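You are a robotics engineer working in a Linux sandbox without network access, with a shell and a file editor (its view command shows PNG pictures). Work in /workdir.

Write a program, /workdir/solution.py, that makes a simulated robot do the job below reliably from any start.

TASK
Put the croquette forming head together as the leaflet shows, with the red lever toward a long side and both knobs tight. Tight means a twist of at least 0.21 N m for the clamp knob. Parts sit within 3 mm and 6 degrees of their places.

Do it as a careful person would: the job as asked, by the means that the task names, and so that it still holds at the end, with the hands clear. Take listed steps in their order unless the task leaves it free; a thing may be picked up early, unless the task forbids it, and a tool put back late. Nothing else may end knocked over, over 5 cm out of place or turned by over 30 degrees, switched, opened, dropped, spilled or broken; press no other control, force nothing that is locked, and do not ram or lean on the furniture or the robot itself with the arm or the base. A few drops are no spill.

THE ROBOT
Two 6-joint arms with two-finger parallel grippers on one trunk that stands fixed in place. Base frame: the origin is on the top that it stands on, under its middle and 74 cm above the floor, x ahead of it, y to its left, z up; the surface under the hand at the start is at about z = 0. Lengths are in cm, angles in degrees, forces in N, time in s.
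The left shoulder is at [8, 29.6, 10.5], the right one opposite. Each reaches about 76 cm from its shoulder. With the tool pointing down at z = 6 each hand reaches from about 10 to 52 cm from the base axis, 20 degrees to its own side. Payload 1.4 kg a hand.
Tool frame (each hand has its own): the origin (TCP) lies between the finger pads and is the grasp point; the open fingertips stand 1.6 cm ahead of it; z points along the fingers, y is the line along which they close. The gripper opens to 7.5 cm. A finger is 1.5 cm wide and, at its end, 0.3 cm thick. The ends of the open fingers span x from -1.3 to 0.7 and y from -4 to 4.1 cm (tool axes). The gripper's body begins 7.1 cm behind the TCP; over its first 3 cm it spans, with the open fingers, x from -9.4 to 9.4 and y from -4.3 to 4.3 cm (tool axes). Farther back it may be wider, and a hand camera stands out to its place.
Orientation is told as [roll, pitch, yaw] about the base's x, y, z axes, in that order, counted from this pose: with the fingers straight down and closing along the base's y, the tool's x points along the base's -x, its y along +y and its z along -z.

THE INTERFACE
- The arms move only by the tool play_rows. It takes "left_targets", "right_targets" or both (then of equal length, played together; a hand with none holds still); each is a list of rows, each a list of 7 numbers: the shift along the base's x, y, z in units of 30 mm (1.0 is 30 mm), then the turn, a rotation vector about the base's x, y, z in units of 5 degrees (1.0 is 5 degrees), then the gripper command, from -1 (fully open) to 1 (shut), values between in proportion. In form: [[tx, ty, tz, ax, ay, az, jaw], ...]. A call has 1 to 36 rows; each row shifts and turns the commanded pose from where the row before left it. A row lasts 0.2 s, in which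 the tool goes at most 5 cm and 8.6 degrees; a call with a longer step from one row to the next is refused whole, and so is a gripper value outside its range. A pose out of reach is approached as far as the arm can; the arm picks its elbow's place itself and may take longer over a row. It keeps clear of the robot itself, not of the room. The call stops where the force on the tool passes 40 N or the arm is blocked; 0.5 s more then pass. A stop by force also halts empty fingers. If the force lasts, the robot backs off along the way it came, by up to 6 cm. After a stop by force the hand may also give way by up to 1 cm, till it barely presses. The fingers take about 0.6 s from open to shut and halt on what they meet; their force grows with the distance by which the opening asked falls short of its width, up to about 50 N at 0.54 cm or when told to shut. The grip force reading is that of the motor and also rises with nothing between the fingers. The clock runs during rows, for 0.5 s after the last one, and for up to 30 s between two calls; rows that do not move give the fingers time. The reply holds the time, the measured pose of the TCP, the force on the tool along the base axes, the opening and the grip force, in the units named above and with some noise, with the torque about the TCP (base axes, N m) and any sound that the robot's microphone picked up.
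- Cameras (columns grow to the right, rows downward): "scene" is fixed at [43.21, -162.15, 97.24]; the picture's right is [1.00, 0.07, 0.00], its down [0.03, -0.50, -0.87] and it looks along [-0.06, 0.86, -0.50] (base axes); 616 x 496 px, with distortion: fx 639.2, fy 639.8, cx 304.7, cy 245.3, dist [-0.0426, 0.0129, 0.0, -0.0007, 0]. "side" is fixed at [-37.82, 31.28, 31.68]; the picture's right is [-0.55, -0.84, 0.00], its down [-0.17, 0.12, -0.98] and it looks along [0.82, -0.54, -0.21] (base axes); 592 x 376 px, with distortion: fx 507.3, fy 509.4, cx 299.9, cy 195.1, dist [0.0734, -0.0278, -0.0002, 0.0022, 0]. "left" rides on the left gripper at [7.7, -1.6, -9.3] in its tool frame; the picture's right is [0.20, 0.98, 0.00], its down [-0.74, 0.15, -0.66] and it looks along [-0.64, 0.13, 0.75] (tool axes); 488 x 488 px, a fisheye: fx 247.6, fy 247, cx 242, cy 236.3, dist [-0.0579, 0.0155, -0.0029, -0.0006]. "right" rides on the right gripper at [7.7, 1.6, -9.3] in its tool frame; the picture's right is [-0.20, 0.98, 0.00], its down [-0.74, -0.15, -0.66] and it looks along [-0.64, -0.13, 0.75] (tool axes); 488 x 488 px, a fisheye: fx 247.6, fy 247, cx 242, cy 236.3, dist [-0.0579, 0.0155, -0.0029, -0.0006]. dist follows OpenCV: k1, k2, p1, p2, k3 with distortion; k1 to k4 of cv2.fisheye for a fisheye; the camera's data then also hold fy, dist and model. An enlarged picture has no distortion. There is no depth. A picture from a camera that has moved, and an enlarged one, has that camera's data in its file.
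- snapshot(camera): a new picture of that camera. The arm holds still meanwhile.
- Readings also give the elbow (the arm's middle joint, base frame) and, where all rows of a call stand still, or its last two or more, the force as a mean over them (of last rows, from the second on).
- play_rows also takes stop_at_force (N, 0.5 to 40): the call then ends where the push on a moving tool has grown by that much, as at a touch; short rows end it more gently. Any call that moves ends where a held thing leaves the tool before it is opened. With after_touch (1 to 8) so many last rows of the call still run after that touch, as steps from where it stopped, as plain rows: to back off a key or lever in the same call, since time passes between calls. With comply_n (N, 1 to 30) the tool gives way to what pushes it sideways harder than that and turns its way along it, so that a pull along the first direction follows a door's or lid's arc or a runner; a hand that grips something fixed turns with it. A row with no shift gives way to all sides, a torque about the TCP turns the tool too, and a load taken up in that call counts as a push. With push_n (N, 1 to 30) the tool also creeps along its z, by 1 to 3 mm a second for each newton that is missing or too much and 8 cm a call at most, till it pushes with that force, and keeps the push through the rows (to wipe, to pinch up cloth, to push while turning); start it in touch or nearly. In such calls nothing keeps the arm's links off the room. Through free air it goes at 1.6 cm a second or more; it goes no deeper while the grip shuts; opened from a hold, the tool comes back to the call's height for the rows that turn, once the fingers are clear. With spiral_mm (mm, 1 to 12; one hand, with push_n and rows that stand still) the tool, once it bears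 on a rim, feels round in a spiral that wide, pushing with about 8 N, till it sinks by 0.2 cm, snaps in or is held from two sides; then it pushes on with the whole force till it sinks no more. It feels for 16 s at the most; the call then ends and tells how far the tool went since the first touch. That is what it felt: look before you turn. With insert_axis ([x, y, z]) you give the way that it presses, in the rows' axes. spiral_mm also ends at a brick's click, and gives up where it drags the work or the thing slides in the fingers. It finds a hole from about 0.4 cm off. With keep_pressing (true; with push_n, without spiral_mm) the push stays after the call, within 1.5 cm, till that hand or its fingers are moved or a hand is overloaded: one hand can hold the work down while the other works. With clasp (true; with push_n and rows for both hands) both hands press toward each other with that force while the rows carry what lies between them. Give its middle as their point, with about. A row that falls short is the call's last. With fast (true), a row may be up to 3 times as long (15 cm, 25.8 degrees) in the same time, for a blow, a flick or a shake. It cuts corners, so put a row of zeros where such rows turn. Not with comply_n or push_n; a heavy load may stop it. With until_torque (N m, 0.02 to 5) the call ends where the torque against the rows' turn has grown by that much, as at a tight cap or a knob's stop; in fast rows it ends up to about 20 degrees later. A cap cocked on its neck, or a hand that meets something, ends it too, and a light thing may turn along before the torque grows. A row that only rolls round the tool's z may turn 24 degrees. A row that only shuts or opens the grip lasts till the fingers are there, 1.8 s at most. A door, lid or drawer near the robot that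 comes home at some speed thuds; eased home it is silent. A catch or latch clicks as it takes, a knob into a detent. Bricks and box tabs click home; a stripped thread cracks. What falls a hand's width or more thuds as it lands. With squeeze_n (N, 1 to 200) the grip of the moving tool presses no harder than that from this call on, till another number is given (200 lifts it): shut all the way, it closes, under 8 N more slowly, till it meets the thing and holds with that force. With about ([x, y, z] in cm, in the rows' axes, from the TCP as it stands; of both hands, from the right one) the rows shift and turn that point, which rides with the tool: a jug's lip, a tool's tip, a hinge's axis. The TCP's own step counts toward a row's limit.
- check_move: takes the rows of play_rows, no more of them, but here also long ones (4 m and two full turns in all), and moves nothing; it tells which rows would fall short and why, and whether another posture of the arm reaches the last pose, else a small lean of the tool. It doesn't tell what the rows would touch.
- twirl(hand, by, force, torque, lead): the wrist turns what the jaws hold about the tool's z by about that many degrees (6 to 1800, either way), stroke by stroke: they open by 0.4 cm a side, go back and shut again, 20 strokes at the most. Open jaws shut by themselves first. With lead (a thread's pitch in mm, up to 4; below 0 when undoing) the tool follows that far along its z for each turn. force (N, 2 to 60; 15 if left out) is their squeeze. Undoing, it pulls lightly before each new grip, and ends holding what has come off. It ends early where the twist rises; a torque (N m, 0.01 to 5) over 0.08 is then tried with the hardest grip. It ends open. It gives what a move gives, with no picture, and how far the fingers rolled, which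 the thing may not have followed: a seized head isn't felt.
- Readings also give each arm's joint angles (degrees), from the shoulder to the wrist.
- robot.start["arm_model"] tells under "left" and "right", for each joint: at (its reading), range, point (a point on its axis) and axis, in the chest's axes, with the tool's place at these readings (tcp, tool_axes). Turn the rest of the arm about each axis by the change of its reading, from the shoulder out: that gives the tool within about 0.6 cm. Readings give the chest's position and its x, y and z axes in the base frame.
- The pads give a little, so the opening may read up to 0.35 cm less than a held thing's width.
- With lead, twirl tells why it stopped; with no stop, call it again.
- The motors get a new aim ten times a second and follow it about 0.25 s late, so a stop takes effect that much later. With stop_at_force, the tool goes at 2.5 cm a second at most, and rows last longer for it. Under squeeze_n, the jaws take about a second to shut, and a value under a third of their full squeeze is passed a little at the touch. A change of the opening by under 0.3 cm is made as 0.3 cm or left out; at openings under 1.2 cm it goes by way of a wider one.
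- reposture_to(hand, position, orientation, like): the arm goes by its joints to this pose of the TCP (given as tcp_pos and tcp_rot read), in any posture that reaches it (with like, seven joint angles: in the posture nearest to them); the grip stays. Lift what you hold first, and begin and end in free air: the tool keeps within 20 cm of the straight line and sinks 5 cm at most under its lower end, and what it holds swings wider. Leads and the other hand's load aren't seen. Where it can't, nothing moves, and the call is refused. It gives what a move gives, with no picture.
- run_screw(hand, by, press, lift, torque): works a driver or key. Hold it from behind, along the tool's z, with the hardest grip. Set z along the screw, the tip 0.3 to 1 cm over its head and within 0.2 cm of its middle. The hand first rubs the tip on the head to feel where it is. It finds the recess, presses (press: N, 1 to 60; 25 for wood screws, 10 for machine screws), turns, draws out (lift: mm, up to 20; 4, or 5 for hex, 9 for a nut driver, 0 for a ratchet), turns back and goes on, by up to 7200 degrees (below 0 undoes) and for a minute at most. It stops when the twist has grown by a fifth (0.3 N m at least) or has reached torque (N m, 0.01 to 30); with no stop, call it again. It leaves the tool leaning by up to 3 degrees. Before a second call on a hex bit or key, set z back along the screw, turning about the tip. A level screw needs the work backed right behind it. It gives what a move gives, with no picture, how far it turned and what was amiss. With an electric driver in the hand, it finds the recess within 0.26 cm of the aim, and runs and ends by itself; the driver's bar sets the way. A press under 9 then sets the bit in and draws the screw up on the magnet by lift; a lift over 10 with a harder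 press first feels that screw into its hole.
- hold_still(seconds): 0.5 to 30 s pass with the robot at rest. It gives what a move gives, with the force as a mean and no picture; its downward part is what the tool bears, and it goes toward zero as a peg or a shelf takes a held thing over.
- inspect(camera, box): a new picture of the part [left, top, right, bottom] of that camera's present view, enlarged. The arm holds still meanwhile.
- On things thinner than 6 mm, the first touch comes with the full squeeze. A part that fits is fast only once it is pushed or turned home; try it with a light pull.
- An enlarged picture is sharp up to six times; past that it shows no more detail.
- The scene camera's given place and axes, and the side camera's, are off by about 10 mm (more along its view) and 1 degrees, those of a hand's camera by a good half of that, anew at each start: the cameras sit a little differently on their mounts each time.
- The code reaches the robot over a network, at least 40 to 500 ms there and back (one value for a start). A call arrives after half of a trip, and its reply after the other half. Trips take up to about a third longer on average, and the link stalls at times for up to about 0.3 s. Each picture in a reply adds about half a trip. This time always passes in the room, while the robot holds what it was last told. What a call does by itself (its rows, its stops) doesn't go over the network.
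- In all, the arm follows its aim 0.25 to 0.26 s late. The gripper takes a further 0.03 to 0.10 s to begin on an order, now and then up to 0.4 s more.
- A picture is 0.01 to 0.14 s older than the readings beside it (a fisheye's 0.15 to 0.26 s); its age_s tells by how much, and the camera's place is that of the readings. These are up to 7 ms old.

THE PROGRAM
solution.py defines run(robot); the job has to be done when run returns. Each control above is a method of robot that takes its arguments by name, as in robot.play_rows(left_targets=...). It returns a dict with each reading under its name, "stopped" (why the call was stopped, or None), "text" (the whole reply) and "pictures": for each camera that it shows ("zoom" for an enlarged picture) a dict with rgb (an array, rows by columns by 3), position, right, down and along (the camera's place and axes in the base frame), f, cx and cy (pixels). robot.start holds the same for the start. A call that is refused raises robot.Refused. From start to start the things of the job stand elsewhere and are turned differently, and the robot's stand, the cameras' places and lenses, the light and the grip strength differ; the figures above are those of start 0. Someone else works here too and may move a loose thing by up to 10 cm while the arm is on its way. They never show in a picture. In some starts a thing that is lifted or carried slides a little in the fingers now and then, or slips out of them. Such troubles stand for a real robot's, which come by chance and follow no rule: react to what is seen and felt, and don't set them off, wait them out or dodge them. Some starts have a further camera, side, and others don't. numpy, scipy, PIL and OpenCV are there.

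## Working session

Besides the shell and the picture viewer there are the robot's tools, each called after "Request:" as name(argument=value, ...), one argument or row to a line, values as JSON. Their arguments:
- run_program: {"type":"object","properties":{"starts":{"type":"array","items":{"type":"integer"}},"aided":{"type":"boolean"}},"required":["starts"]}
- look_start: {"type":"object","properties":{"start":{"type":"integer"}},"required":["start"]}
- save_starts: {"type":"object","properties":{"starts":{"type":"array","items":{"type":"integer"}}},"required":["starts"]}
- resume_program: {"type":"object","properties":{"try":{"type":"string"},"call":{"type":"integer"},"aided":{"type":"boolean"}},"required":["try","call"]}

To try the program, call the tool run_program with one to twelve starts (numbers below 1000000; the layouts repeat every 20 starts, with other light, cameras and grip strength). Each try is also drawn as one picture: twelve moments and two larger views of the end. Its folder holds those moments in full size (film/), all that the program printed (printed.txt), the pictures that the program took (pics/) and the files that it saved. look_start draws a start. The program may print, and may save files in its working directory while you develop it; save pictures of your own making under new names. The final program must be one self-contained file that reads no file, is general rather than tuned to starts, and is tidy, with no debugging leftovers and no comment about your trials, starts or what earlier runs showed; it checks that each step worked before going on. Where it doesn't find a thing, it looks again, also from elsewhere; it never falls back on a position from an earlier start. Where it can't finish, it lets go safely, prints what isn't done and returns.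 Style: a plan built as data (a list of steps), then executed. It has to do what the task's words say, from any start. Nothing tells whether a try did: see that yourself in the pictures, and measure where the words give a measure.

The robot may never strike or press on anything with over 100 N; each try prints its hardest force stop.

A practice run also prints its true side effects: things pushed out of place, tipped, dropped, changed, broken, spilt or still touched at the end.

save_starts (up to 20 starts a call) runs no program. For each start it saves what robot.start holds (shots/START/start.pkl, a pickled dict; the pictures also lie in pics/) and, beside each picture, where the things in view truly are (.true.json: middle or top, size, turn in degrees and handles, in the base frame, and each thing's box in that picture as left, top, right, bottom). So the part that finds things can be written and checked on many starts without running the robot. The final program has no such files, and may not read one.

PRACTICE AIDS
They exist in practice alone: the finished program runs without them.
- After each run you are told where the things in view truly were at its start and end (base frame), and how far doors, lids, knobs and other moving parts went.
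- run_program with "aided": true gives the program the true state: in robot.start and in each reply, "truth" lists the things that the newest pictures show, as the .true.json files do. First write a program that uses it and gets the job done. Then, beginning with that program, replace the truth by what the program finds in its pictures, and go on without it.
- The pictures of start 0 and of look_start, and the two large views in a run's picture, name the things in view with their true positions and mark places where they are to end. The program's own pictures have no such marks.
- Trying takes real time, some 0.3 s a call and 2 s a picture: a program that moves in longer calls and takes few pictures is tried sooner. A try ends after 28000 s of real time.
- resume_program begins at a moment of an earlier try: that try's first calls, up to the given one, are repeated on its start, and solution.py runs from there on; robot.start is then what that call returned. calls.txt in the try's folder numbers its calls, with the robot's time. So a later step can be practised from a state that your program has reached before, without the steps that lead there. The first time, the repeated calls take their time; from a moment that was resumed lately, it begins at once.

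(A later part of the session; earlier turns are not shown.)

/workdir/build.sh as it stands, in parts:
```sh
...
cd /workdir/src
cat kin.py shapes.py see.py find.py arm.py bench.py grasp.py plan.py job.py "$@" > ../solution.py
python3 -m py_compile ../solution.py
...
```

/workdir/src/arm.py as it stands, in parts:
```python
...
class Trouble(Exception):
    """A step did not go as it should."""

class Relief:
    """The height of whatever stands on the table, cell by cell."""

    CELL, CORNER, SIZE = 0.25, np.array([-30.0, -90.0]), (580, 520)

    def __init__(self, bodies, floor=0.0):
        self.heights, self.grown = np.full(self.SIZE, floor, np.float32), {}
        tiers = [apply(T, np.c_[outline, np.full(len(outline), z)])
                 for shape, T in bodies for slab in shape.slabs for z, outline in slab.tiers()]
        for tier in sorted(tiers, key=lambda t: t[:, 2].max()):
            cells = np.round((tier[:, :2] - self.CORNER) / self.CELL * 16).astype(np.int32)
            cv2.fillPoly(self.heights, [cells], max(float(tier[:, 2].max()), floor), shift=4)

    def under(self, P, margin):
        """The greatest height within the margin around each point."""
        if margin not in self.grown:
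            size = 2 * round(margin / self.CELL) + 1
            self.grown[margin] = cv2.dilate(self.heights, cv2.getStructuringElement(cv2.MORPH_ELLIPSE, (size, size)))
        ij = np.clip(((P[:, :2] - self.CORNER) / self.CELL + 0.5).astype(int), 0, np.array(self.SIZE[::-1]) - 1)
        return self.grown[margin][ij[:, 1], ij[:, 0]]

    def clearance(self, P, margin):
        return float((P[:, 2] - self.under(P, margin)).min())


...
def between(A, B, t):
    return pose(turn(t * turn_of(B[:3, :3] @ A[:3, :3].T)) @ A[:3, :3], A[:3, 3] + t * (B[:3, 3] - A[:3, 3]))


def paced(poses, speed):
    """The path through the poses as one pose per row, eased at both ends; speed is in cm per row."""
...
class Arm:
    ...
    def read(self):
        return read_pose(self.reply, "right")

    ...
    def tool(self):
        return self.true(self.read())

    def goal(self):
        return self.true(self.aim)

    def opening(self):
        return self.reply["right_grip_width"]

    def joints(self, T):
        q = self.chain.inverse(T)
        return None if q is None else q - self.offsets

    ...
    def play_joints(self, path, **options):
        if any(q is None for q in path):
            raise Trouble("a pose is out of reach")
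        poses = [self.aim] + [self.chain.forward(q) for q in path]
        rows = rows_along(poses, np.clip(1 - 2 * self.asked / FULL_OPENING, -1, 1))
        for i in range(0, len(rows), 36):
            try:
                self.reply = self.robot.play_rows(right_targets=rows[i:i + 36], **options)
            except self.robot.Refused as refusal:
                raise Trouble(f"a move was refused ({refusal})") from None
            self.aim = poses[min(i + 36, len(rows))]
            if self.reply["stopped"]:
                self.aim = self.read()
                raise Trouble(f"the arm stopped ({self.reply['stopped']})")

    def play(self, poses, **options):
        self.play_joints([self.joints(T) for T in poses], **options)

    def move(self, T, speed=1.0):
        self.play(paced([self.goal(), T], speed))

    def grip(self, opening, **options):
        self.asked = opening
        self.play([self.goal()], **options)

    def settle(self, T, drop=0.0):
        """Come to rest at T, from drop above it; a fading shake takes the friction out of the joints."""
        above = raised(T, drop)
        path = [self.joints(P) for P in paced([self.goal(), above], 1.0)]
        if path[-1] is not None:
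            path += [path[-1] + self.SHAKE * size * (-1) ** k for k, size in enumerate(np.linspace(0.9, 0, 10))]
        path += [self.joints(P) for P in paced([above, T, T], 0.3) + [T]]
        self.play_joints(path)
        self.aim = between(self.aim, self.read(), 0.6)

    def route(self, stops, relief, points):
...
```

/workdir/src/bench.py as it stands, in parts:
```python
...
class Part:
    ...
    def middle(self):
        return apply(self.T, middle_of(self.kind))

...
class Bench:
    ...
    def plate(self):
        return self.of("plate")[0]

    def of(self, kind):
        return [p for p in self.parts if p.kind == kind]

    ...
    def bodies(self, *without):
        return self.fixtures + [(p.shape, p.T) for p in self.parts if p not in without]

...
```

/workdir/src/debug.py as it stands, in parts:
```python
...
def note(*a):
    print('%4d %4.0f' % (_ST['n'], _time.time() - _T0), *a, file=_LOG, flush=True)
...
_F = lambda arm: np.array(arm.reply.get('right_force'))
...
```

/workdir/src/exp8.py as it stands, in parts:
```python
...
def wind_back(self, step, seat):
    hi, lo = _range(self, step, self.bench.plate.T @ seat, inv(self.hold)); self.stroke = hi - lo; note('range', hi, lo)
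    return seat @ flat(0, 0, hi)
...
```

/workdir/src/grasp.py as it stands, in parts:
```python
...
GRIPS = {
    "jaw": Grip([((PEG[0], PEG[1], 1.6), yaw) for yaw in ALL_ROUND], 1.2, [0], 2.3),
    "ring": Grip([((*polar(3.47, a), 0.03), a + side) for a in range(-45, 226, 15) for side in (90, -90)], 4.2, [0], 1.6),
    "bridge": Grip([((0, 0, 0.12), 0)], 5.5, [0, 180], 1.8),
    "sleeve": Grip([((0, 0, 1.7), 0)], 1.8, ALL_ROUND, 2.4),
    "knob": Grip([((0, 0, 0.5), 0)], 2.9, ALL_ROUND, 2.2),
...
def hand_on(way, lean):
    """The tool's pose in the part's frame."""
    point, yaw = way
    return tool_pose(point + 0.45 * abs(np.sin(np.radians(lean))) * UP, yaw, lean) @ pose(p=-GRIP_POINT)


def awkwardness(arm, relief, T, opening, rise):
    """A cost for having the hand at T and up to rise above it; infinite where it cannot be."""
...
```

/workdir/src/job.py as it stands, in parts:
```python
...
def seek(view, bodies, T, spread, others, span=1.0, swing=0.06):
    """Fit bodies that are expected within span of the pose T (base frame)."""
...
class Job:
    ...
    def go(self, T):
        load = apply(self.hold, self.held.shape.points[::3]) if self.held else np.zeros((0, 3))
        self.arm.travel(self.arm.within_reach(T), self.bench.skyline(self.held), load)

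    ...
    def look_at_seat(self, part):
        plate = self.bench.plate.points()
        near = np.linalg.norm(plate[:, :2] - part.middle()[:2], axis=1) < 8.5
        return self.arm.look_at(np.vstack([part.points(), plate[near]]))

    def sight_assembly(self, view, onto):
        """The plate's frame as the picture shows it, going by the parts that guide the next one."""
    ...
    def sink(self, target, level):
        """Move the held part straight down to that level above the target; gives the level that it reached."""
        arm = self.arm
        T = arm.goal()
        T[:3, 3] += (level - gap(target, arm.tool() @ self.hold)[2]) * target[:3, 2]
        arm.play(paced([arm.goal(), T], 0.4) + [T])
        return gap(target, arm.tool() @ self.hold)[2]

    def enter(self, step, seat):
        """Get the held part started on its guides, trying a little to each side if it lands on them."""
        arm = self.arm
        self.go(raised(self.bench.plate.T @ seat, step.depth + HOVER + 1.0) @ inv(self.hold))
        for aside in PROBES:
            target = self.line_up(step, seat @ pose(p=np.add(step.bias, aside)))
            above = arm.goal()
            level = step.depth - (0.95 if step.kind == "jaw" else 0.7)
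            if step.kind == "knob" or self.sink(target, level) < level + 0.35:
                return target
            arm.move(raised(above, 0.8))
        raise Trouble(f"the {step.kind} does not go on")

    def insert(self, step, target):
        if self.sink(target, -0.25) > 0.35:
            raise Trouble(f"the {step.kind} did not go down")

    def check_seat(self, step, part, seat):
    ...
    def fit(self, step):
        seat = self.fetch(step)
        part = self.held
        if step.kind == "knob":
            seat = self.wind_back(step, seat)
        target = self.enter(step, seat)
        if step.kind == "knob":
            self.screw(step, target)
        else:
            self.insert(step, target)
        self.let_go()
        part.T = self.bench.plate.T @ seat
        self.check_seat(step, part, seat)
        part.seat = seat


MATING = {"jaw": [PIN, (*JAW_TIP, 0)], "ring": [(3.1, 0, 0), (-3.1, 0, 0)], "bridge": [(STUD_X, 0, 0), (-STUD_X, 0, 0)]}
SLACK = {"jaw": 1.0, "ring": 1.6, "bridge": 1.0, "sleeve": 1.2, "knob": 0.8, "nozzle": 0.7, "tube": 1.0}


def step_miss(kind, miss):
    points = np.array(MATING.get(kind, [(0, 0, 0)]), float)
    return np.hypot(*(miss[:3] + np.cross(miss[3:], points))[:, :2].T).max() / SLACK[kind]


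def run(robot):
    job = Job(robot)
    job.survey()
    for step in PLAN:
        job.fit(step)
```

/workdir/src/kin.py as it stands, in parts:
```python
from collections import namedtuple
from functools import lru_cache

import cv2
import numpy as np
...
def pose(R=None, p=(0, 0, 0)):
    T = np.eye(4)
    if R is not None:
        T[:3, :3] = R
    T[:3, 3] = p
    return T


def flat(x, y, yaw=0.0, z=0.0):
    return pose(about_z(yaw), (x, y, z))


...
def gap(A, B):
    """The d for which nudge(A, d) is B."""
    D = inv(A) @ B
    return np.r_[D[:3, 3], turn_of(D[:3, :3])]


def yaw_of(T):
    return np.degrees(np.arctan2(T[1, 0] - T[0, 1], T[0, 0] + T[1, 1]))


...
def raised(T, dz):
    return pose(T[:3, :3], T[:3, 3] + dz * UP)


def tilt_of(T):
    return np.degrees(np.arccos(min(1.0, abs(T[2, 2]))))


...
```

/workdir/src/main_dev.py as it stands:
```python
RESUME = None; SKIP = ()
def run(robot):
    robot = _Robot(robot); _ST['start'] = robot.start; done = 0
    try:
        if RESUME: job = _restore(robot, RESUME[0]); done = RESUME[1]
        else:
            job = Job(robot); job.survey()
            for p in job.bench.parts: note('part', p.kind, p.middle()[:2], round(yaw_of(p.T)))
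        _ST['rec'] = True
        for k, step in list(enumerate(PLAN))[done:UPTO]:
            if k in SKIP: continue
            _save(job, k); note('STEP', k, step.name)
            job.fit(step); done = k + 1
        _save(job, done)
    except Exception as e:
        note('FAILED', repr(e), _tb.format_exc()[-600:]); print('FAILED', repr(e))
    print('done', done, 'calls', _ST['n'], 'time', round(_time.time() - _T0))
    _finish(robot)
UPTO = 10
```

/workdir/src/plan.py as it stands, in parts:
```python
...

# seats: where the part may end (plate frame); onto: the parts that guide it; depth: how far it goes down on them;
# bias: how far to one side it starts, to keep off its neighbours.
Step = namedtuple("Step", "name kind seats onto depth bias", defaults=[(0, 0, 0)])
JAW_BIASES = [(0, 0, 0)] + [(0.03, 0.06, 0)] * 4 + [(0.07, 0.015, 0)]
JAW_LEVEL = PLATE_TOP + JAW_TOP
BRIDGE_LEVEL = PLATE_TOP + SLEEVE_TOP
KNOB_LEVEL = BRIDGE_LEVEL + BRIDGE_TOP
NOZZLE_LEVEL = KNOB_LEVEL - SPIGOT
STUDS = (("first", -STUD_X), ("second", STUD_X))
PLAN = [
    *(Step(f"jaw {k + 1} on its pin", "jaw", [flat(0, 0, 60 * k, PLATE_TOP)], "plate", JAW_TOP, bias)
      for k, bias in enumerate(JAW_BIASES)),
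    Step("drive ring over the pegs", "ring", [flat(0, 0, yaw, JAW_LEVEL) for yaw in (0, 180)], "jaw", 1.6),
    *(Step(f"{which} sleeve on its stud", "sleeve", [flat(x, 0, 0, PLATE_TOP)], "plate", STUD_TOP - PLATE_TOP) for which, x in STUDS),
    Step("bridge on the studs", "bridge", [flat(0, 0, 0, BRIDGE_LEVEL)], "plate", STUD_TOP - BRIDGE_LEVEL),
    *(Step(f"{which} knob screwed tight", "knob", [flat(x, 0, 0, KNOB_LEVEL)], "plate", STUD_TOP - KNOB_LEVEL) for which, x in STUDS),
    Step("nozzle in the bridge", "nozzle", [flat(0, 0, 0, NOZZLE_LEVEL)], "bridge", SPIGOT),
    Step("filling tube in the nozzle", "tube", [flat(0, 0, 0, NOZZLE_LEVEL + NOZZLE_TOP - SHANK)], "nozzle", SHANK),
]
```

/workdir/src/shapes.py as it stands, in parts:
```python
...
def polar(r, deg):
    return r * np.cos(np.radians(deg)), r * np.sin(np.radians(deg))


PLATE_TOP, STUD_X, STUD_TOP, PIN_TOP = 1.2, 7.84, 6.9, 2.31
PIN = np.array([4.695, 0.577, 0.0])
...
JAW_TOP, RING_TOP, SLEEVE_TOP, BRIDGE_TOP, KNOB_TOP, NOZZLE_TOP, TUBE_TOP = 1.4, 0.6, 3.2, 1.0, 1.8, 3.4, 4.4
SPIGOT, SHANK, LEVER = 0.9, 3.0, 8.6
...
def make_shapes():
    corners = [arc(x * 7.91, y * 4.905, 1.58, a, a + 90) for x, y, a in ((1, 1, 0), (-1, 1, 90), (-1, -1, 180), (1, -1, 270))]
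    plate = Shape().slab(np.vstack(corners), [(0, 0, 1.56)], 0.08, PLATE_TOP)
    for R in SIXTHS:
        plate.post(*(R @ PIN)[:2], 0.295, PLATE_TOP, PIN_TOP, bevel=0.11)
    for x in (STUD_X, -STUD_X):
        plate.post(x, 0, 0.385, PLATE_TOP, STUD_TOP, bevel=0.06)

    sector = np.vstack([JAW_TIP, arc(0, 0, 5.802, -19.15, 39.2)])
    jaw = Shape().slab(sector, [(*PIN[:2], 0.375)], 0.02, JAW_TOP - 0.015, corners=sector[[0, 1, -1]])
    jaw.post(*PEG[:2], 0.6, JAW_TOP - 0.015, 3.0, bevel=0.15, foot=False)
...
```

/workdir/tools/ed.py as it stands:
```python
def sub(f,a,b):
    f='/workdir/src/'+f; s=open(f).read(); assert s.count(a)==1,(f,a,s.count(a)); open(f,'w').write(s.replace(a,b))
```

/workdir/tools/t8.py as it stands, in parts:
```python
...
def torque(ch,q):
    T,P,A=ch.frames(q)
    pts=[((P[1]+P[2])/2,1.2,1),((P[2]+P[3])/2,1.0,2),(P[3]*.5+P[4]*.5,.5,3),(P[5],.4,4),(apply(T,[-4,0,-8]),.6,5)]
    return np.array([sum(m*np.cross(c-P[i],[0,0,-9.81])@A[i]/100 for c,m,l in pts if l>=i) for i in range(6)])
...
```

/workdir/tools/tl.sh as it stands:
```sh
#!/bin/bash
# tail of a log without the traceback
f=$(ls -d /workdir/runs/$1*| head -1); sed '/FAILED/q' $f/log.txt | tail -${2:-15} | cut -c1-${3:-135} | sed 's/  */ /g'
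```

```bash
cd /workdir && python3 - <<'E'
exec(open('/workdir/tools/ed.py').read())
sub('shapes.py','PLATE_TOP, STUD_X, STUD_TOP, PIN_TOP = 1.2, 7.84, 6.9, 2.31','PLATE_TOP, STUD_X, STUD_TOP, PIN_TOP = 1.6, 7.84, 7.28, 2.71')
sub('shapes.py','[(0, 0, 1.56)], 0.08, PLATE_TOP)','[(0, 0, 1.56)], 0.48, PLATE_TOP)')
sub('arm.py','''class Relief:''','''class Halted(Trouble):
    """The robot ended a move early."""


class Relief:''')
sub('arm.py','''raise Trouble(f"the arm stopped''','''raise Halted(f"the arm stopped''')
sub('arm.py','''    def settle(self, T, drop=0.0):
        """Come to rest at T, from drop above it; a fading shake takes the friction out of the joints."""
        above = raised(T, drop)
        path = [self.joints(P) for P in paced([self.goal(), above], 1.0)]
        if path[-1] is not None:
            path += [path[-1] + self.SHAKE * size * (-1) ** k for k, size in enumerate(np.linspace(0.9, 0, 10))]
        path += [self.joints(P) for P in paced([above, T, T], 0.3) + [T]]
        self.play_joints(path)
        self.aim = between(self.aim, self.read(), 0.6)
''','''    def shake(self, T, size=0.9):
        """Joint angles for a fading shake about T, which takes the friction out of the joints."""
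        q = self.joints(T)
        return [q] if q is None else [q + self.SHAKE * s * (-1) ** k for k, s in enumerate(np.linspace(size, 0, 10))]

    def settle(self, T, drop=0.0):
        """Come to rest at T, from drop above it."""
        above = raised(T, drop)
        path = [self.joints(P) for P in paced([self.goal(), above], 1.0)] + self.shake(above)
        self.play_joints(path + [self.joints(P) for P in paced([above, T, T], 0.3) + [T]])
        self.aim = between(self.aim, self.read(), 0.6)

    def twist(self):
        """The torque (N m) that resists a clockwise turn of the hand."""
        return self.reply["right_ft_torque"][2]
''')
s=open('src/plan.py').read()
s=s[:s.index('# seats:')]+'''# seats: where the part may end (plate frame); onto: the parts that guide it; depth: how far it goes down on them;
# bias: how far to one side it starts, to keep off its neighbours.
Fitting = namedtuple("Fitting", "name kind seats onto depth bias", defaults=[(0, 0, 0)])
Screwing = namedtuple("Screwing", "name seat")
JAW_BIASES = [(0, 0, 0)] + [(0.03, 0.06, 0)] * 4 + [(0.07, 0.015, 0)]
JAW_LEVEL = PLATE_TOP + JAW_TOP
BRIDGE_LEVEL = PLATE_TOP + SLEEVE_TOP
KNOB_LEVEL = BRIDGE_LEVEL + BRIDGE_TOP
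THREAD_LEVEL = KNOB_LEVEL + 0.78
NOZZLE_LEVEL = KNOB_LEVEL - SPIGOT
STUDS = (("first", -STUD_X), ("second", STUD_X))
PLAN = [
    *(Fitting(f"jaw {k + 1} on its pin", "jaw", [flat(0, 0, 60 * k, PLATE_TOP)], "plate", JAW_TOP, bias)
      for k, bias in enumerate(JAW_BIASES)),
    Fitting("drive ring over the pegs", "ring", [flat(0, 0, yaw, JAW_LEVEL) for yaw in (0, 180)], "jaw", 1.6),
    *(Fitting(f"{which} sleeve on its stud", "sleeve", [flat(x, 0, 0, PLATE_TOP)], "plate", STUD_TOP - PLATE_TOP) for which, x in STUDS),
    Fitting("bridge on the studs", "bridge", [flat(0, 0, 0, BRIDGE_LEVEL)], "plate", STUD_TOP - BRIDGE_LEVEL),
    *(step for which, x in STUDS for step in (
        Fitting(f"{which} knob on its stud", "knob", [flat(x, 0, 0, THREAD_LEVEL)], "plate", STUD_TOP - THREAD_LEVEL),
        Screwing(f"{which} knob screwed tight", flat(x, 0, 0, KNOB_LEVEL)))),
    Fitting("nozzle in the bridge", "nozzle", [flat(0, 0, 0, NOZZLE_LEVEL)], "bridge", SPIGOT),
    Fitting("filling tube in the nozzle", "tube", [flat(0, 0, 0, NOZZLE_LEVEL + NOZZLE_TOP - SHANK)], "nozzle", SHANK),
]
'''
open('src/plan.py','w').write(s)
sub('job.py','''            if step.kind == "knob" or self.sink(target, level) < level + 0.35:
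''','''            if self.sink(target, level) < level + 0.35:
''')
sub('job.py','''        if self.sink(target, -0.25) > 0.35:
            raise Trouble(f"the {step.kind} did not go down")
''','''        """Take the part down to its seat, shaking it loose where it catches."""
        arm = self.arm
        for _ in range(8):
            level = self.sink(target, -0.25)
            if level < 0.25:
                return
            arm.play_joints(arm.shake(raised(arm.goal(), level - 0.2)))
            arm.aim = between(arm.aim, arm.read(), 0.6)
        raise Trouble(f"the {step.kind} did not go down")
''')
sub('job.py','''        if step.kind == "knob":
            seat = self.wind_back(step, seat)
        target = self.enter(step, seat)
        if step.kind == "knob":
            self.screw(step, target)
        else:
            self.insert(step, target)
''','''        self.insert(step, self.enter(step, seat))
''')
sub('job.py','''        part.seat = seat

''','''        part.seat = seat

    # -- screwing

    def sight_knob(self, knob, seat):
        """Look at a knob on its stud; gives its height above the seat."""
        view = self.look_at_seat(knob)
        target = self.sight_assembly(view, "plate") @ seat
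        expected = raised(target, knob.seat[2, 3] - seat[2, 3])
        fit = seek(view, [(knob.shape, np.eye(4))], expected, [0.05, 0.05, 0.3, 0.02, 0.02, 0.1], self.bench.bodies(knob), 0.1, 0)
        if fit.share < 0.4:
            raise Trouble("the knob is not on its stud")
        height = gap(target, fit.X)[2]
        knob.seat, knob.T = raised(seat, max(height, 0)), fit.X
        return height

    def take_knob(self, knob, seat, hand, squeeze):
        """Close the fingers on a knob that is on its stud; gives the place of its foot and its height above the seat."""
        arm = self.arm
        for _ in range(3):
            arm.settle(pose(p=knob.T[:3, 3]) @ hand, 0.3)
            height = self.sight_knob(knob, seat)
            foot = pose(p=knob.T[:3, 3])
            if np.linalg.norm(gap(foot @ hand, arm.tool())[:3] * [1, 0.6, 0.6]) < 0.22:
                break
        arm.grip(0.0, squeeze_n=squeeze)
        return foot, height

    def run_down(self, foot, stroke):
        """Turn the knob through one stroke; tells whether it met resistance."""
        try:
            self.arm.play(paced([self.arm.goal()] + [foot @ hand for hand in stroke[1:]], 3.0), until_torque=0.12)
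        except Halted:
            return True
        return self.arm.twist() > 0.16

    def tighten(self, foot, stroke):
        """Turn the knob degree by degree; tells whether it took the full torque."""
        arm, turned = self.arm, 0.0
        while turned < STROKE_STEP * (len(stroke) - 1):
            turned += 2.0
            arm.play([foot @ flat(0, 0, -turned) @ stroke[0]] * 2)
            note('  TIGHT', turned, 'lag', gap(arm.goal(), arm.tool()) * _DEG, 'M', np.array(arm.reply['right_ft_torque']), 'F', _F(arm), 'w', arm.opening(), arm.reply['right_finger_force'])
            if arm.twist() > TIGHT:
                return True
        return False

    def screw(self, step):
        arm = self.arm
        knob = min(self.bench.of("knob"), key=lambda p: np.inf if p.seat is None else np.linalg.norm(gap(p.seat, step.seat)[:3]))
        stroke = best_stroke(arm, self.bench, knob)
        arm.asked, snug = KNOB_OPENING, False
        self.go(raised(pose(p=knob.T[:3, 3]) @ stroke[0], GRIPS["knob"].rise))
        for _ in range(3600 // (STROKE_STEP * (len(stroke) - 1))):
            if snug:
                part = stroke[len(stroke) // 2 - 2:][:7]
                foot, height = self.take_knob(knob, step.seat, part[0], 200)
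                snug, tight = False, self.tighten(foot, part)
            else:
                foot, height = self.take_knob(knob, step.seat, stroke[0], 20)
                snug, tight = self.run_down(foot, stroke), False
            note('KNOB height %.2f' % height, snug, tight, 'twist', arm.twist(), 'w', arm.opening(), 'plate', self.bench.plate.T[:2, 3], round(yaw_of(self.bench.plate.T), 1))
            arm.aim = arm.read()
            arm.grip(KNOB_OPENING, squeeze_n=200)
            if tight:
                height = self.sight_knob(knob, step.seat)
                note('KNOB END %.2f' % height, 'plate', self.bench.plate.T[:2, 3], round(yaw_of(self.bench.plate.T), 1))
                arm.move(raised(arm.goal(), GRIPS["knob"].rise + 0.5))
                return
            now = int(np.argmin([np.linalg.norm(gap(foot @ hand, arm.tool())[3:]) for hand in stroke]))
            start = len(stroke) // 2 - 2 if snug else 0
            way = stroke[start:now][::-1] if start < now else stroke[now + 1:start + 1]
            arm.play(paced([arm.goal()] + [raised(foot @ hand, 0.3) for hand in way or [stroke[start]]], 3.0))
        raise Trouble("the knob does not get tight")

    def do(self, step):
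        (self.fit if isinstance(step, Fitting) else self.screw)(step)

TIGHT = 0.75

''')
s=open('src/grasp.py').read()
s+='''

STROKE_STEP, KNOB_OPENING = 10, 4.6


def best_stroke(arm, bench, knob):
    """Poses of the hand about the knob's foot, in clockwise order, for the longest stroke that the arm can make."""
    foot, relief, best = pose(p=knob.T[:3, 3]), bench.relief(knob), []
    azimuth, _ = arm.polar(knob.middle())
    for lean in (0, 7, 14, 20, 26, 32):
        hands = [hand_on(((0, 0, 0.7), azimuth + a), lean) for a in range(90, -91, -STROKE_STEP)]
        runs = groupby(hands, lambda hand: np.isfinite(awkwardness(arm, relief, raised(foot @ hand, -0.8), KNOB_OPENING, 1.5)))
        longest = max((list(run) for possible, run in runs if possible), key=len, default=[])
        if len(longest) > len(best) + 2:
            best = longest
    if len(best) < 5:
        raise Trouble("the hand cannot turn the knob")
    return best
'''
open('src/grasp.py','w').write(s)
sub('kin.py','from functools import lru_cache\n','from functools import lru_cache\nfrom itertools import groupby\n')
sub('main_dev.py','job.fit(step)','job.do(step)')
sub('../tools/t15.py','''    for step in PLAN:
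      try:
''','''    for step in PLAN:
      try:
        if isinstance(step,Screwing):
            k=best_stroke(arm,b,g.part);out.append('(%d/%d)'%(10*len(k)-10,tilt_of(k[0])));continue
''')
E
echo "UPTO = 99; SKIP = (0, 1, 2, 3, 4, 5, 6)" > src/cfg.py; ./build.sh debug.py main_dev.py cfg.py
(python3 tools/t15.py 0 1 2 3 4 5 6 7 8 9 > /tmp/o1 2>&1 &  python3 tools/t15.py 10 11 12 13 14 15 16 17 18 19 > /tmp/o2 2>&1; wait); cat /tmp/o1 /tmp/o2 | sed 's/j j j j j//'
```

```text
0 3s 658  j r s s b k (180/0) k (160/14) n[43/46 1.5] t[43/-38 1.4]^16
1 3s 669  j r s s b k (180/0) k (180/7) n[47/-35 1.5] t^16
2 3s 661  j r s s b k (180/0) k (180/0) n[43/0 1.3] t^16
3 3s 613  j r s s b k (120/19) k (180/0) n t^16
4 3s 619  j r s s b k (180/0) k (160/7) n t^16
5 2s 581  j r s s b k (180/0) k (180/0) n t^16
6 3s 659  j:14/-46 2.4 r s s b k (180/0) k[43/-36 1.4] (180/7) n t^16
7 3s 746  j[38/31 1.2] r[32/2 1.0] s s b:11/35 2.8 k (180/0) k (120/14) n[47/32 1.8] t^16
Traceback (most recent call last):
  File "/workdir/tools/t15.py", line 35, in <module>
    k=best_stroke(arm,b,g.part);out.append('(%d/%d)'%(10*len(k)-10,tilt_of(k[0])));continue
                        ^^^^^^
AttributeError: 'NoneType' object has no attribute 'part'
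10 3s 596  j r s s b k (180/0) k (180/0) n t^16
11 3s 662  j r s s b k (180/0) k[32/-48 1.3] (180/7) n t^16
12 3s 654  j r s s b k (180/0) k (180/7) n[43/-36 1.4] t:11/37 2.3^16
13 2s 619  j r s s b k (180/0) k (180/0) n t^16
14 3s 625  j r s s b k (180/0) k (180/0) n[43/41 1.5] t^16
15 3s 738  j[11/28 0.7] r s s[43/3 1.3] b k (180/0) k (180/7) n t^16
16 3s 710  j:25/46 2.6 r s s[43/-15 1.4] b k (180/0) k (180/0) n[32/-4 1.2] t^16
17 3s 728  j r[32/-38 1.1] s s b:24/-106 4.5 k (180/0) k (180/0) n t^16
18 3s 671  j r s s b:24/-107 3.6 k (180/0) k (180/0) n t[43/2 1.3]^16
19 3s 675  j:19/-68 3.6 r s s b k (180/0) k (180/0) n[32/-6 1.2] t^16
```

Request:
run_program(
  starts=[0,3,4,17,18],
  aided=true,
)

```text
start 0: the program ran to its end; ended at 1202 s after 519 calls; force stops 0; side effects: none; picture: runs/017_start0/film.png
truly, at the start (base frame, cm): forming head plate middle [46.4, -19.6, 3.6], turned -47.0 degrees; iris jaw middle [26.9, -16.0, 1.5], turned -10.0 degrees; iris jaw middle [22.2, 13.5, 1.5], turned -157.0 degrees; iris jaw middle [34.5, -26.8, 1.5], turned -51.0 degrees; iris jaw middle [19.4, -24.0, 1.5], turned -50.0 degrees; iris jaw middle [37.2, -5.9, 1.5], turned -114.0 degrees; iris jaw middle [17.6, 3.3, 1.5], turned 127.0 degrees; drive ring middle [55.5, -37.0, 1.7], turned 128.0 degrees; bridge plate middle [28.1, -36.5, 0.5], turned -54.0 degrees; dough nozzle middle [63.2, -17.0, 1.7], turned -35.0 degrees; filling tube middle [65.5, -22.4, 2.2], turned -57.0 degrees; spacer sleeve middle [50.6, -8.5, 1.6], turned -139.0 degrees; spacer sleeve middle [44.9, -33.3, 1.6], turned 29.0 degrees; clamp knob middle [38.4, 5.9, 0.9], turned 59.0 degrees; clamp knob middle [26.8, 1.6, 0.9], turned 175.0 degrees; forming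 head leaflet middle [56.6, 11.5, 13.3], turned -44.0 degrees
truly, at the end (base frame, cm): forming head plate middle [46.3, -19.6, 3.6], turned -47.0 degrees; iris jaw middle [26.9, -16.0, 1.5], turned -10.0 degrees; iris jaw middle [22.2, 13.5, 1.5], turned -157.0 degrees; iris jaw middle [34.5, -26.8, 1.5], turned -51.0 degrees; iris jaw middle [19.4, -24.0, 1.5], turned -50.0 degrees; iris jaw middle [37.2, -5.9, 1.5], turned -114.0 degrees; iris jaw middle [17.6, 3.3, 1.5], turned 127.0 degrees; drive ring middle [55.5, -37.0, 1.7], turned 128.0 degrees; bridge plate middle [46.3, -19.7, 5.3], turned -47.0 degrees; dough nozzle middle [46.3, -19.6, 6.6], turned -7.0 degrees; filling tube middle [64.2, -21.9, 2.2], turned -52.0 degrees; spacer sleeve middle [51.6, -25.3, 3.2], turned -154.0 degrees; spacer sleeve middle [41.0, -13.9, 3.2], turned 57.0 degrees; clamp knob middle [51.6, -25.3, 6.7], turned -9.0 degrees; clamp knob middle [41.0, -14.0, 6.7], turned 105.0 degrees; forming head leaflet middle [56.6, 11.5, 13.3], turned -44.0 degrees
FAILED Halted('the arm stopped (stopped in row 7 (right hand): the held thing left the tool; the commanded pose is now the measured one)')
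done 15 calls 519 time 1392

start 3: the program ran to its end; ended at 1313 s after 517 calls; force stops 0; side effects: none; picture: runs/017_start3/film.png
truly, at the start (base frame, cm): forming head plate middle [46.1, -14.4, 3.6], turned -117.0 degrees; iris jaw middle [41.5, 8.2, 1.5], turned -30.0 degrees; iris jaw middle [30.3, -9.6, 1.5], turned 81.0 degrees; iris jaw middle [16.9, 11.4, 1.5], turned -27.0 degrees; iris jaw middle [17.4, -2.9, 1.5], turned -142.0 degrees; iris jaw middle [34.1, 2.5, 1.5], turned 74.0 degrees; iris jaw middle [28.4, 10.5, 1.5], turned -120.0 degrees; drive ring middle [54.6, -32.4, 1.7], turned -35.0 degrees; bridge plate middle [26.0, -34.9, 0.5], turned -56.0 degrees; dough nozzle middle [43.8, -41.7, 1.7], turned 77.0 degrees; filling tube middle [15.2, -10.5, 2.2], turned 80.0 degrees; spacer sleeve middle [51.6, -0.4, 1.6], turned -73.0 degrees; spacer sleeve middle [32.0, -26.6, 1.6], turned -62.0 degrees; clamp knob middle [32.1, 16.1, 0.9], turned 51.0 degrees; clamp knob middle [60.8, -18.4, 0.9], turned 67.0 degrees; forming head leaflet middle [53.7, 16.9, 13.3], turned -45.0 degrees
truly, at the end (base frame, cm): forming head plate middle [46.0, -14.3, 3.6], turned -118.0 degrees; iris jaw middle [41.5, 8.2, 1.5], turned -30.0 degrees; iris jaw middle [30.3, -9.6, 1.5], turned 81.0 degrees; iris jaw middle [16.9, 11.4, 1.5], turned -27.0 degrees; iris jaw middle [17.4, -2.9, 1.5], turned -142.0 degrees; iris jaw middle [34.1, 2.5, 1.5], turned 74.0 degrees; iris jaw middle [28.4, 10.5, 1.5], turned -120.0 degrees; drive ring middle [54.6, -32.4, 1.7], turned -35.0 degrees; bridge plate middle [46.0, -14.3, 5.3], turned 62.0 degrees; dough nozzle middle [46.0, -14.5, 6.6], turned 107.0 degrees; filling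 tube middle [46.0, -14.5, 7.5], turned 38.0 degrees; spacer sleeve middle [49.7, -7.4, 3.2], turned -70.0 degrees; spacer sleeve middle [42.4, -21.2, 3.2], turned -46.0 degrees; clamp knob middle [42.4, -21.2, 6.7], turned -28.0 degrees; clamp knob middle [49.6, -7.4, 6.7], turned 19.0 degrees; forming head leaflet middle [53.7, 16.9, 13.3], turned -45.0 degrees
done 16 calls 517 time 1502

start 4: the program ran to its end; ended at 1138 s after 472 calls; force stops 0; side effects: fh nozzle is still touched; picture: runs/017_start4/film.png
truly, at the start (base frame, cm): forming head plate middle [45.2, -30.2, 3.6], turned -43.0 degrees; iris jaw middle [29.5, -3.8, 1.5], turned 144.0 degrees; iris jaw middle [35.9, 1.5, 1.5], turned 52.0 degrees; iris jaw middle [25.1, -10.3, 1.5], turned 133.0 degrees; iris jaw middle [28.2, -22.9, 1.5], turned 39.0 degrees; iris jaw middle [33.7, -15.7, 1.5], turned -124.0 degrees; iris jaw middle [42.2, -4.8, 1.5], turned 151.0 degrees; drive ring middle [61.3, -39.9, 1.7], turned 131.0 degrees; bridge plate middle [27.0, -43.6, 0.5], turned 7.0 degrees; dough nozzle middle [61.3, -24.3, 1.7], turned -49.0 degrees; filling tube middle [56.1, -19.1, 2.2], turned -61.0 degrees; spacer sleeve middle [48.4, -44.7, 1.6], turned -179.0 degrees; spacer sleeve middle [41.6, -55.5, 1.6], turned 146.0 degrees; clamp knob middle [23.6, -27.9, 0.9], turned 165.0 degrees; clamp knob middle [46.3, -12.2, 0.9], turned 172.0 degrees; forming head leaflet middle [61.7, 2.1, 13.3], turned -45.0 degrees
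truly, at the end (base frame, cm): forming head plate middle [45.2, -30.1, 3.6], turned -42.0 degrees; iris jaw middle [29.5, -3.8, 1.5], turned 144.0 degrees; iris jaw middle [35.9, 1.5, 1.5], turned 52.0 degrees; iris jaw middle [25.1, -10.3, 1.5], turned 133.0 degrees; iris jaw middle [28.2, -22.9, 1.5], turned 39.0 degrees; iris jaw middle [33.7, -15.7, 1.5], turned -124.0 degrees; iris jaw middle [42.2, -4.8, 1.5], turned 151.0 degrees; drive ring middle [61.3, -39.9, 1.7], turned 131.0 degrees; bridge plate middle [45.2, -30.2, 5.3], turned -43.0 degrees; dough nozzle middle [45.2, -30.2, 6.6], turned -46.0 degrees; filling tube middle [45.2, -30.2, 7.5], turned -74.0 degrees; spacer sleeve middle [51.0, -35.4, 3.2], turned -178.0 degrees; spacer sleeve middle [39.5, -24.9, 3.2], turned -150.0 degrees; clamp knob middle [39.4, -24.9, 6.7], turned 127.0 degrees; clamp knob middle [50.9, -35.4, 6.7], turned 94.0 degrees; forming head leaflet middle [61.7, 2.1, 13.3], turned -45.0 degrees
done 16 calls 472 time 1401

start 17: the program ran to its end; ended at 1090 s after 455 calls; force stops 0; side effects: fh nozzle is still touched; picture: runs/017_start17/film.png
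truly, at the start (base frame, cm): forming head plate middle [42.2, -23.0, 3.6], turned -51.0 degrees; iris jaw middle [29.9, -47.2, 1.5], turned 11.0 degrees; iris jaw middle [17.6, -34.4, 1.5], turned -22.0 degrees; iris jaw middle [12.2, -17.5, 1.5], turned -114.0 degrees; iris jaw middle [24.0, -7.5, 1.5], turned -85.0 degrees; iris jaw middle [36.9, -2.1, 1.5], turned -29.0 degrees; iris jaw middle [29.1, 4.2, 1.5], turned 78.0 degrees; drive ring middle [63.2, -28.0, 1.7], turned -45.0 degrees; bridge plate middle [31.0, -29.5, 0.5], turned -48.0 degrees; dough nozzle middle [49.0, -8.9, 1.7], turned -138.0 degrees; filling tube middle [42.7, -7.0, 2.2], turned 33.0 degrees; spacer sleeve middle [39.9, -42.5, 1.6], turned 108.0 degrees; spacer sleeve middle [31.8, -39.7, 1.6], turned 43.0 degrees; clamp knob middle [20.3, 7.1, 0.9], turned -58.0 degrees; clamp knob middle [58.2, -15.1, 0.9], turned 44.0 degrees; forming head leaflet middle [53.7, 9.8, 13.3], turned -45.0 degrees
truly, at the end (base frame, cm): forming head plate middle [42.1, -23.0, 3.6], turned -51.0 degrees; iris jaw middle [29.9, -47.2, 1.5], turned 11.0 degrees; iris jaw middle [17.6, -34.4, 1.5], turned -22.0 degrees; iris jaw middle [12.2, -17.5, 1.5], turned -114.0 degrees; iris jaw middle [24.0, -7.5, 1.5], turned -85.0 degrees; iris jaw middle [36.9, -2.1, 1.5], turned -29.0 degrees; iris jaw middle [29.1, 4.2, 1.5], turned 78.0 degrees; drive ring middle [63.2, -28.0, 1.7], turned -45.0 degrees; bridge plate middle [42.1, -23.0, 5.3], turned -51.0 degrees; dough nozzle middle [42.1, -23.0, 6.6], turned -146.0 degrees; filling tube middle [42.0, -23.0, 7.5], turned 11.0 degrees; spacer sleeve middle [37.3, -16.9, 3.2], turned 163.0 degrees; spacer sleeve middle [47.1, -29.1, 3.2], turned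 66.0 degrees; clamp knob middle [47.1, -29.1, 6.7], turned -161.0 degrees; clamp knob middle [37.2, -16.9, 6.7], turned 43.0 degrees; forming head leaflet middle [53.7, 9.8, 13.3], turned -45.0 degrees
done 16 calls 455 time 1336

start 18: the program ran to its end; ended at 1294 s after 476 calls; force stops 0; side effects: none; picture: runs/017_start18/film.png
truly, at the start (base frame, cm): forming head plate middle [39.4, -22.4, 3.6], turned -45.0 degrees; iris jaw middle [20.9, -36.0, 1.5], turned 29.0 degrees; iris jaw middle [35.3, -4.3, 1.5], turned 69.0 degrees; iris jaw middle [10.8, -18.4, 1.5], turned -8.0 degrees; iris jaw middle [23.1, -10.7, 1.5], turned -110.0 degrees; iris jaw middle [11.0, -3.3, 1.5], turned 38.0 degrees; iris jaw middle [30.1, 7.5, 1.5], turned 103.0 degrees; drive ring middle [57.7, -32.3, 1.7], turned -134.0 degrees; bridge plate middle [29.4, -29.1, 0.5], turned -44.0 degrees; dough nozzle middle [62.2, -22.7, 1.7], turned 141.0 degrees; filling tube middle [68.7, -18.5, 2.2], turned -7.0 degrees; spacer sleeve middle [45.8, -33.6, 1.6], turned -23.0 degrees; spacer sleeve middle [49.5, -41.5, 1.6], turned 76.0 degrees; clamp knob middle [46.2, -2.4, 0.9], turned -40.0 degrees; clamp knob middle [51.0, -18.9, 0.9], turned -24.0 degrees; forming head leaflet middle [53.8, 9.8, 13.3], turned -45.0 degrees
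truly, at the end (base frame, cm): forming head plate middle [39.3, -22.4, 3.6], turned -45.0 degrees; iris jaw middle [20.9, -36.0, 1.5], turned 29.0 degrees; iris jaw middle [35.3, -4.3, 1.5], turned 69.0 degrees; iris jaw middle [10.8, -18.4, 1.5], turned -8.0 degrees; iris jaw middle [23.1, -10.7, 1.5], turned -110.0 degrees; iris jaw middle [11.0, -3.3, 1.5], turned 38.0 degrees; iris jaw middle [30.1, 7.5, 1.5], turned 103.0 degrees; drive ring middle [57.7, -32.3, 1.7], turned -134.0 degrees; bridge plate middle [39.3, -22.4, 5.3], turned -45.0 degrees; dough nozzle middle [39.3, -22.4, 6.6], turned 168.0 degrees; filling tube middle [39.3, -22.4, 7.5], turned -10.0 degrees; spacer sleeve middle [33.8, -16.9, 3.2], turned -9.0 degrees; spacer sleeve middle [44.9, -27.9, 3.2], turned 91.0 degrees; clamp knob middle [33.8, -16.9, 6.7], turned -100.0 degrees; clamp knob middle [44.8, -27.9, 6.7], turned -76.0 degrees; forming head leaflet middle [53.8, 9.8, 13.3], turned -45.0 degrees
done 16 calls 476 time 1440
```

```bash
cd /workdir && grep -E "KNOB|TIGHT|STEP 1[1-4]|TEXT" runs/017_start0/log.txt | cut -c1-150 | sed 's/  */ /g' | head -62; tools/tl.sh 017_start0 12
```

```text
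 131 272 STEP 11 first knob screwed tight
 136 291 KNOB height 0.75 False False twist 0.03 w 2.85 plate [ 46.14 -20.31] 132.7
 144 312 KNOB height 0.85 False False twist 0.06 w 2.92 plate [ 46.09 -20.21] 132.7
 150 332 KNOB height 0.81 False False twist 0.08 w 2.89 plate [ 46.09 -20.2 ] 132.7
 158 353 KNOB height 0.75 False False twist 0.07 w 2.85 plate [ 46.08 -20.19] 132.7
 166 376 KNOB height 0.77 False False twist 0.05 w 2.92 plate [ 46.08 -20.16] 132.7
 176 408 KNOB height 0.66 False False twist 0.05 w 2.89 plate [ 46.09 -20.18] 132.6
 182 429 KNOB height 0.62 False False twist 0.04 w 2.85 plate [ 46.07 -20.18] 132.7
 192 455 KNOB height 0.70 False False twist 0.02 w 2.92 plate [ 46.05 -20.09] 132.8
 200 481 KNOB height 0.54 False False twist 0.05 w 2.85 plate [ 46.09 -20.21] 132.7
 208 509 KNOB height 0.55 False False twist 0.05 w 2.89 plate [ 46.06 -20.14] 132.8
 214 532 KNOB height 0.48 False False twist 0.06 w 2.89 plate [ 46.08 -20.18] 132.7
 222 560 KNOB height 0.40 False False twist 0.01 w 2.85 plate [ 46.07 -20.17] 132.6
 232 584 KNOB height 0.44 False False twist 0.09 w 2.92 plate [ 46.03 -20.13] 132.7
 240 607 KNOB height 0.28 False False twist 0.04 w 2.89 plate [ 46.06 -20.2 ] 132.7
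 250 635 KNOB height 0.37 False False twist 0.1 w 2.85 plate [ 46.04 -20.15] 132.8
 258 652 KNOB height 0.29 True False twist -0.09 w 2.92 plate [ 46.06 -20.18] 132.7
 266 663 TIGHT 2.0 lag [-0.01 0.07 0.06 -0.12 -0.16 -1.25] M [0.17 0.22 0.08] F [-7.2 -1.6 0.2] w 2.89 50.3
 267 664 TIGHT 4.0 lag [ 0. -0.03 0.01 -0.12 -0.12 -1.55] M [0.18 0.2 0.11] F [ 3. -0.6 0.9] w 2.89 49.5
 268 666 TIGHT 6.0 lag [-0. -0.03 0. -0.08 -0.09 -1.55] M [0.29 0.21 0.17] F [ 3.5 -0.9 1.6] w 2.89 49.7
 269 667 TIGHT 8.0 lag [ 0.03 -0.08 0.02 -0.12 -0.04 -2.05] M [0.15 0.09 0.19] F [-2.4 -1.1 0.5] w 2.89 50.1
 270 669 TIGHT 10.0 lag [ 0.02 -0.09 0.02 -0.08 -0.11 -2.05] M [0.24 0.1 0.23] F [-1.6 -1.3 -0.1] w 2.89 50.2
 271 670 TIGHT 12.0 lag [ 0.01 -0.03 0.02 -0.05 0.11 -2.15] M [ 0.26 -0.03 0.23] F [-2.9 -1.2 0.3] w 2.89 50.0
 272 672 TIGHT 14.0 lag [ 0.02 -0.05 0.02 -0.09 0.06 -2.65] M [ 0.23 -0.12 0.27] F [-1.9 -0.8 -0.7] w 2.89 50.1
 273 673 TIGHT 16.0 lag [ 0.01 -0.11 0.02 -0.04 -0.12 -2.45] M [-0.34 0.01 0.35] F [ 1.4 0.9 -0.6] w 2.89 49.7
 274 675 TIGHT 18.0 lag [ 0. -0.16 0.04 -0.15 -0.09 -2.75] M [0.04 0. 0.39] F [-0.3 -0.7 0.4] w 2.89 49.9
 275 676 TIGHT 20.0 lag [-0.02 -0.1 0.03 -0.09 -0.15 -3.25] M [0.36 0.13 0.38] F [-0.7 -1.2 -0.1] w 2.89 49.7
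 276 678 TIGHT 22.0 lag [-0.02 -0.11 0.04 -0.05 -0.13 -3.15] M [0.36 0.07 0.41] F [ 0.4 -1.4 -0.1] w 2.89 50.0
 277 680 TIGHT 24.0 lag [-0.03 -0.08 0.03 -0.09 -0.2 -3.55] M [0.39 0.06 0.47] F [ 1.5 -1.7 0.4] w 2.89 49.9
 278 681 TIGHT 26.0 lag [-0.03 -0.08 0.04 -0.12 -0.06 -3.95] M [ 0.34 -0.03 0.5 ] F [-3.2 -2.1 -0.4] w 2.89 49.7
 279 683 TIGHT 28.0 lag [-0.04 -0.13 0.04 -0.14 -0.03 -4.25] M [0.16 0.04 0.52] F [-1.8 -0.8 0.6] w 2.89 49.8
 280 684 TIGHT 30.0 lag [-0.02 -0.03 0.02 -0.04 -0.22 -4.35] M [0.43 0.08 0.66] F [-0.2 -2.3 0.9] w 2.89 50.6
 281 686 TIGHT 32.0 lag [-0.01 -0.13 0.04 -0.03 -0.19 -4.35] M [ 0.3 -0.09 0.61] F [-1.9 -1.5 0.4] w 2.89 49.9
 282 688 TIGHT 34.0 lag [-0.03 -0.14 0.05 -0.2 -0.15 -4.94] M [0.23 0.14 0.59] F [ 2.3 -1.4 0.7] w 2.89 49.6
 283 689 TIGHT 36.0 lag [-0.04 -0.15 0.04 -0.12 -0.23 -5.14] M [ 0.29 -0.04 0.66] F [ 2.1 -1.7 0.6] w 2.89 50.0
 284 691 TIGHT 38.0 lag [-0.09 -0.17 0.07 -0. -0.32 -5.05] M [ 0.38 -0.04 0.69] F [ 2.1 -2. 1. ] w 2.89 49.7
 285 692 TIGHT 40.0 lag [-0.12 -0.15 0.08 0.07 -0.6 -5.25] M [ 0.22 -0.01 0.64] F [ 2.1 -1.1 1.1] w 2.89 49.8
 286 694 TIGHT 42.0 lag [-0.16 -0.11 0.04 0.04 -0.5 -4.65] M [ 0.13 -0.03 0.66] F [ 3. -1. 0.6] w 2.89 50.2
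 287 695 TIGHT 44.0 lag [-0.15 -0.14 0.06 0.08 -0.79 -4.26] M [ 0.27 -0.07 0.56] F [ 1.2 -2.1 0.8] w 2.85 49.8
 288 697 TIGHT 46.0 lag [-0.19 -0.12 0.08 0.2 -0.68 -4.06] M [ 0.24 -0.05 0.51] F [-2.8 -2.4 0.8] w 2.85 50.3
 289 698 TIGHT 48.0 lag [-0.29 -0.16 0.03 0.07 -0.98 -3.37] M [0.07 0.2 0.5 ] F [9.9 0. 3.5] w 2.81 50.1
 290 700 TIGHT 50.0 lag [-0.28 -0.08 0.1 0.08 -0.95 -3.96] M [ 0.04 -0.16 0.46] F [-1.9 -1.9 -0.1] w 2.81 49.6
 291 702 TIGHT 52.0 lag [-0.34 -0.11 0.11 0.03 -0.91 -4.26] M [-0.13 0.06 0.51] F [ 0.2 -1.3 0.9] w 2.81 50.1
 292 704 TIGHT 54.0 lag [-0.38 -0.12 0.07 0.07 -1.19 -4.56] M [-0.11 0.17 0.61] F [6.8 0.4 2.4] w 2.81 49.9
 293 705 TIGHT 56.0 lag [-0.34 -0.12 0.1 -0.03 -1.14 -5.26] M [0.11 0.17 0.78] F [ 2. -2.6 1.2] w 2.81 50.2
 293 705 KNOB height 0.09 False True twist 0.78 w 2.81 plate [ 46.24 -20.31] 132.5
 295 707 KNOB END 0.06 plate [ 46.27 -20.51] 132.4
 296 708 STEP 12 second knob on its stud
 330 772 STEP 13 second knob screwed tight
 335 791 KNOB height 0.81 False False twist 0.07 w 2.92 plate [ 46.13 -20.31] 132.5
 343 816 KNOB height 0.74 False False twist 0.03 w 2.92 plate [ 46.15 -20.25] 132.6
 351 843 KNOB height 0.67 False False twist 0.04 w 2.92 plate [ 46.13 -20.28] 132.6
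 359 866 KNOB height 0.62 False False twist -0.01 w 2.92 plate [ 46.14 -20.29] 132.6
 367 887 KNOB height 0.55 False False twist 0.04 w 2.89 plate [ 46.16 -20.3 ] 132.5
 373 907 KNOB height 0.51 False False twist 0.04 w 2.89 plate [ 46.15 -20.31] 132.5
 381 931 KNOB height 0.43 False False twist 0.06 w 2.89 plate [ 46.12 -20.27] 132.7
 389 953 KNOB height 0.37 False False twist 0.04 w 2.85 plate [ 46.13 -20.33] 132.6
 395 978 KNOB height 0.32 False False twist 0.04 w 2.85 plate [ 46.12 -20.29] 132.7
 403 1007 KNOB height 0.26 False False twist 0.07 w 2.85 plate [ 46.1 -20.25] 132.7
 411 1040 KNOB height 0.19 False False twist 0.09 w 2.85 plate [ 46.14 -20.31] 132.7
 419 1099 KNOB height 0.14 False False twist 0.06 w 2.85 plate [ 46.1 -20.27] 132.7
 427 1142 KNOB height 0.07 True False twist -0.07 w 2.85 plate [ 46.14 -20.39] 132.7
 507 1370 STEP 15 filling tube in the nozzle
 507 1370 pick tube cost 1.4 az/r [ 6.51 60.02] q [ 13. 54. 50. 41. 115. 34.] lean 43
 509 1375 fit v143 tube share 0.78 n 252 [-0.07 -0.1 0.43 0.03 -0.04 0.07]
 510 1378 settle [-0. -0.01 -0.43 -0.22 0.09 0.1 ] [6.3 1.4 1.5]
 511 1379 fit v144 tube share 0.76 n 255 [-0.03 -0.11 -0.05 -0.07 -0.04 0.08]
 512 1382 settle [-0.03 0.04 -0.16 -0.26 0.08 0.05] [2. 0.1 0.3]
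 513 1383 fit v145 tube share 0.76 n 254 [ 0.04 -0.01 0.03 0.03 -0.01 0.07]
 514 1385 settle [-0.01 0.02 0. 0.21 -0.09 0.05] [2. 0.9 1.4]
 515 1386 fit v146 tube share 0.77 n 253 [ 0.02 0.06 0.01 -0.05 -0. 0.09]
 517 1388 lower [-0.05 0.01 -0.22 0.24 0.16 0.12] [1.5 0.9 0.6]
 519 1392 STOPPED stopped in row 7 (right hand): the held thing left the tool; the commanded pose is now the measured one
 519 1392 FAILED Halted('the arm stopped (stopped in row 7 (right hand): the held thing left the tool; the commanded pose is now the me
```

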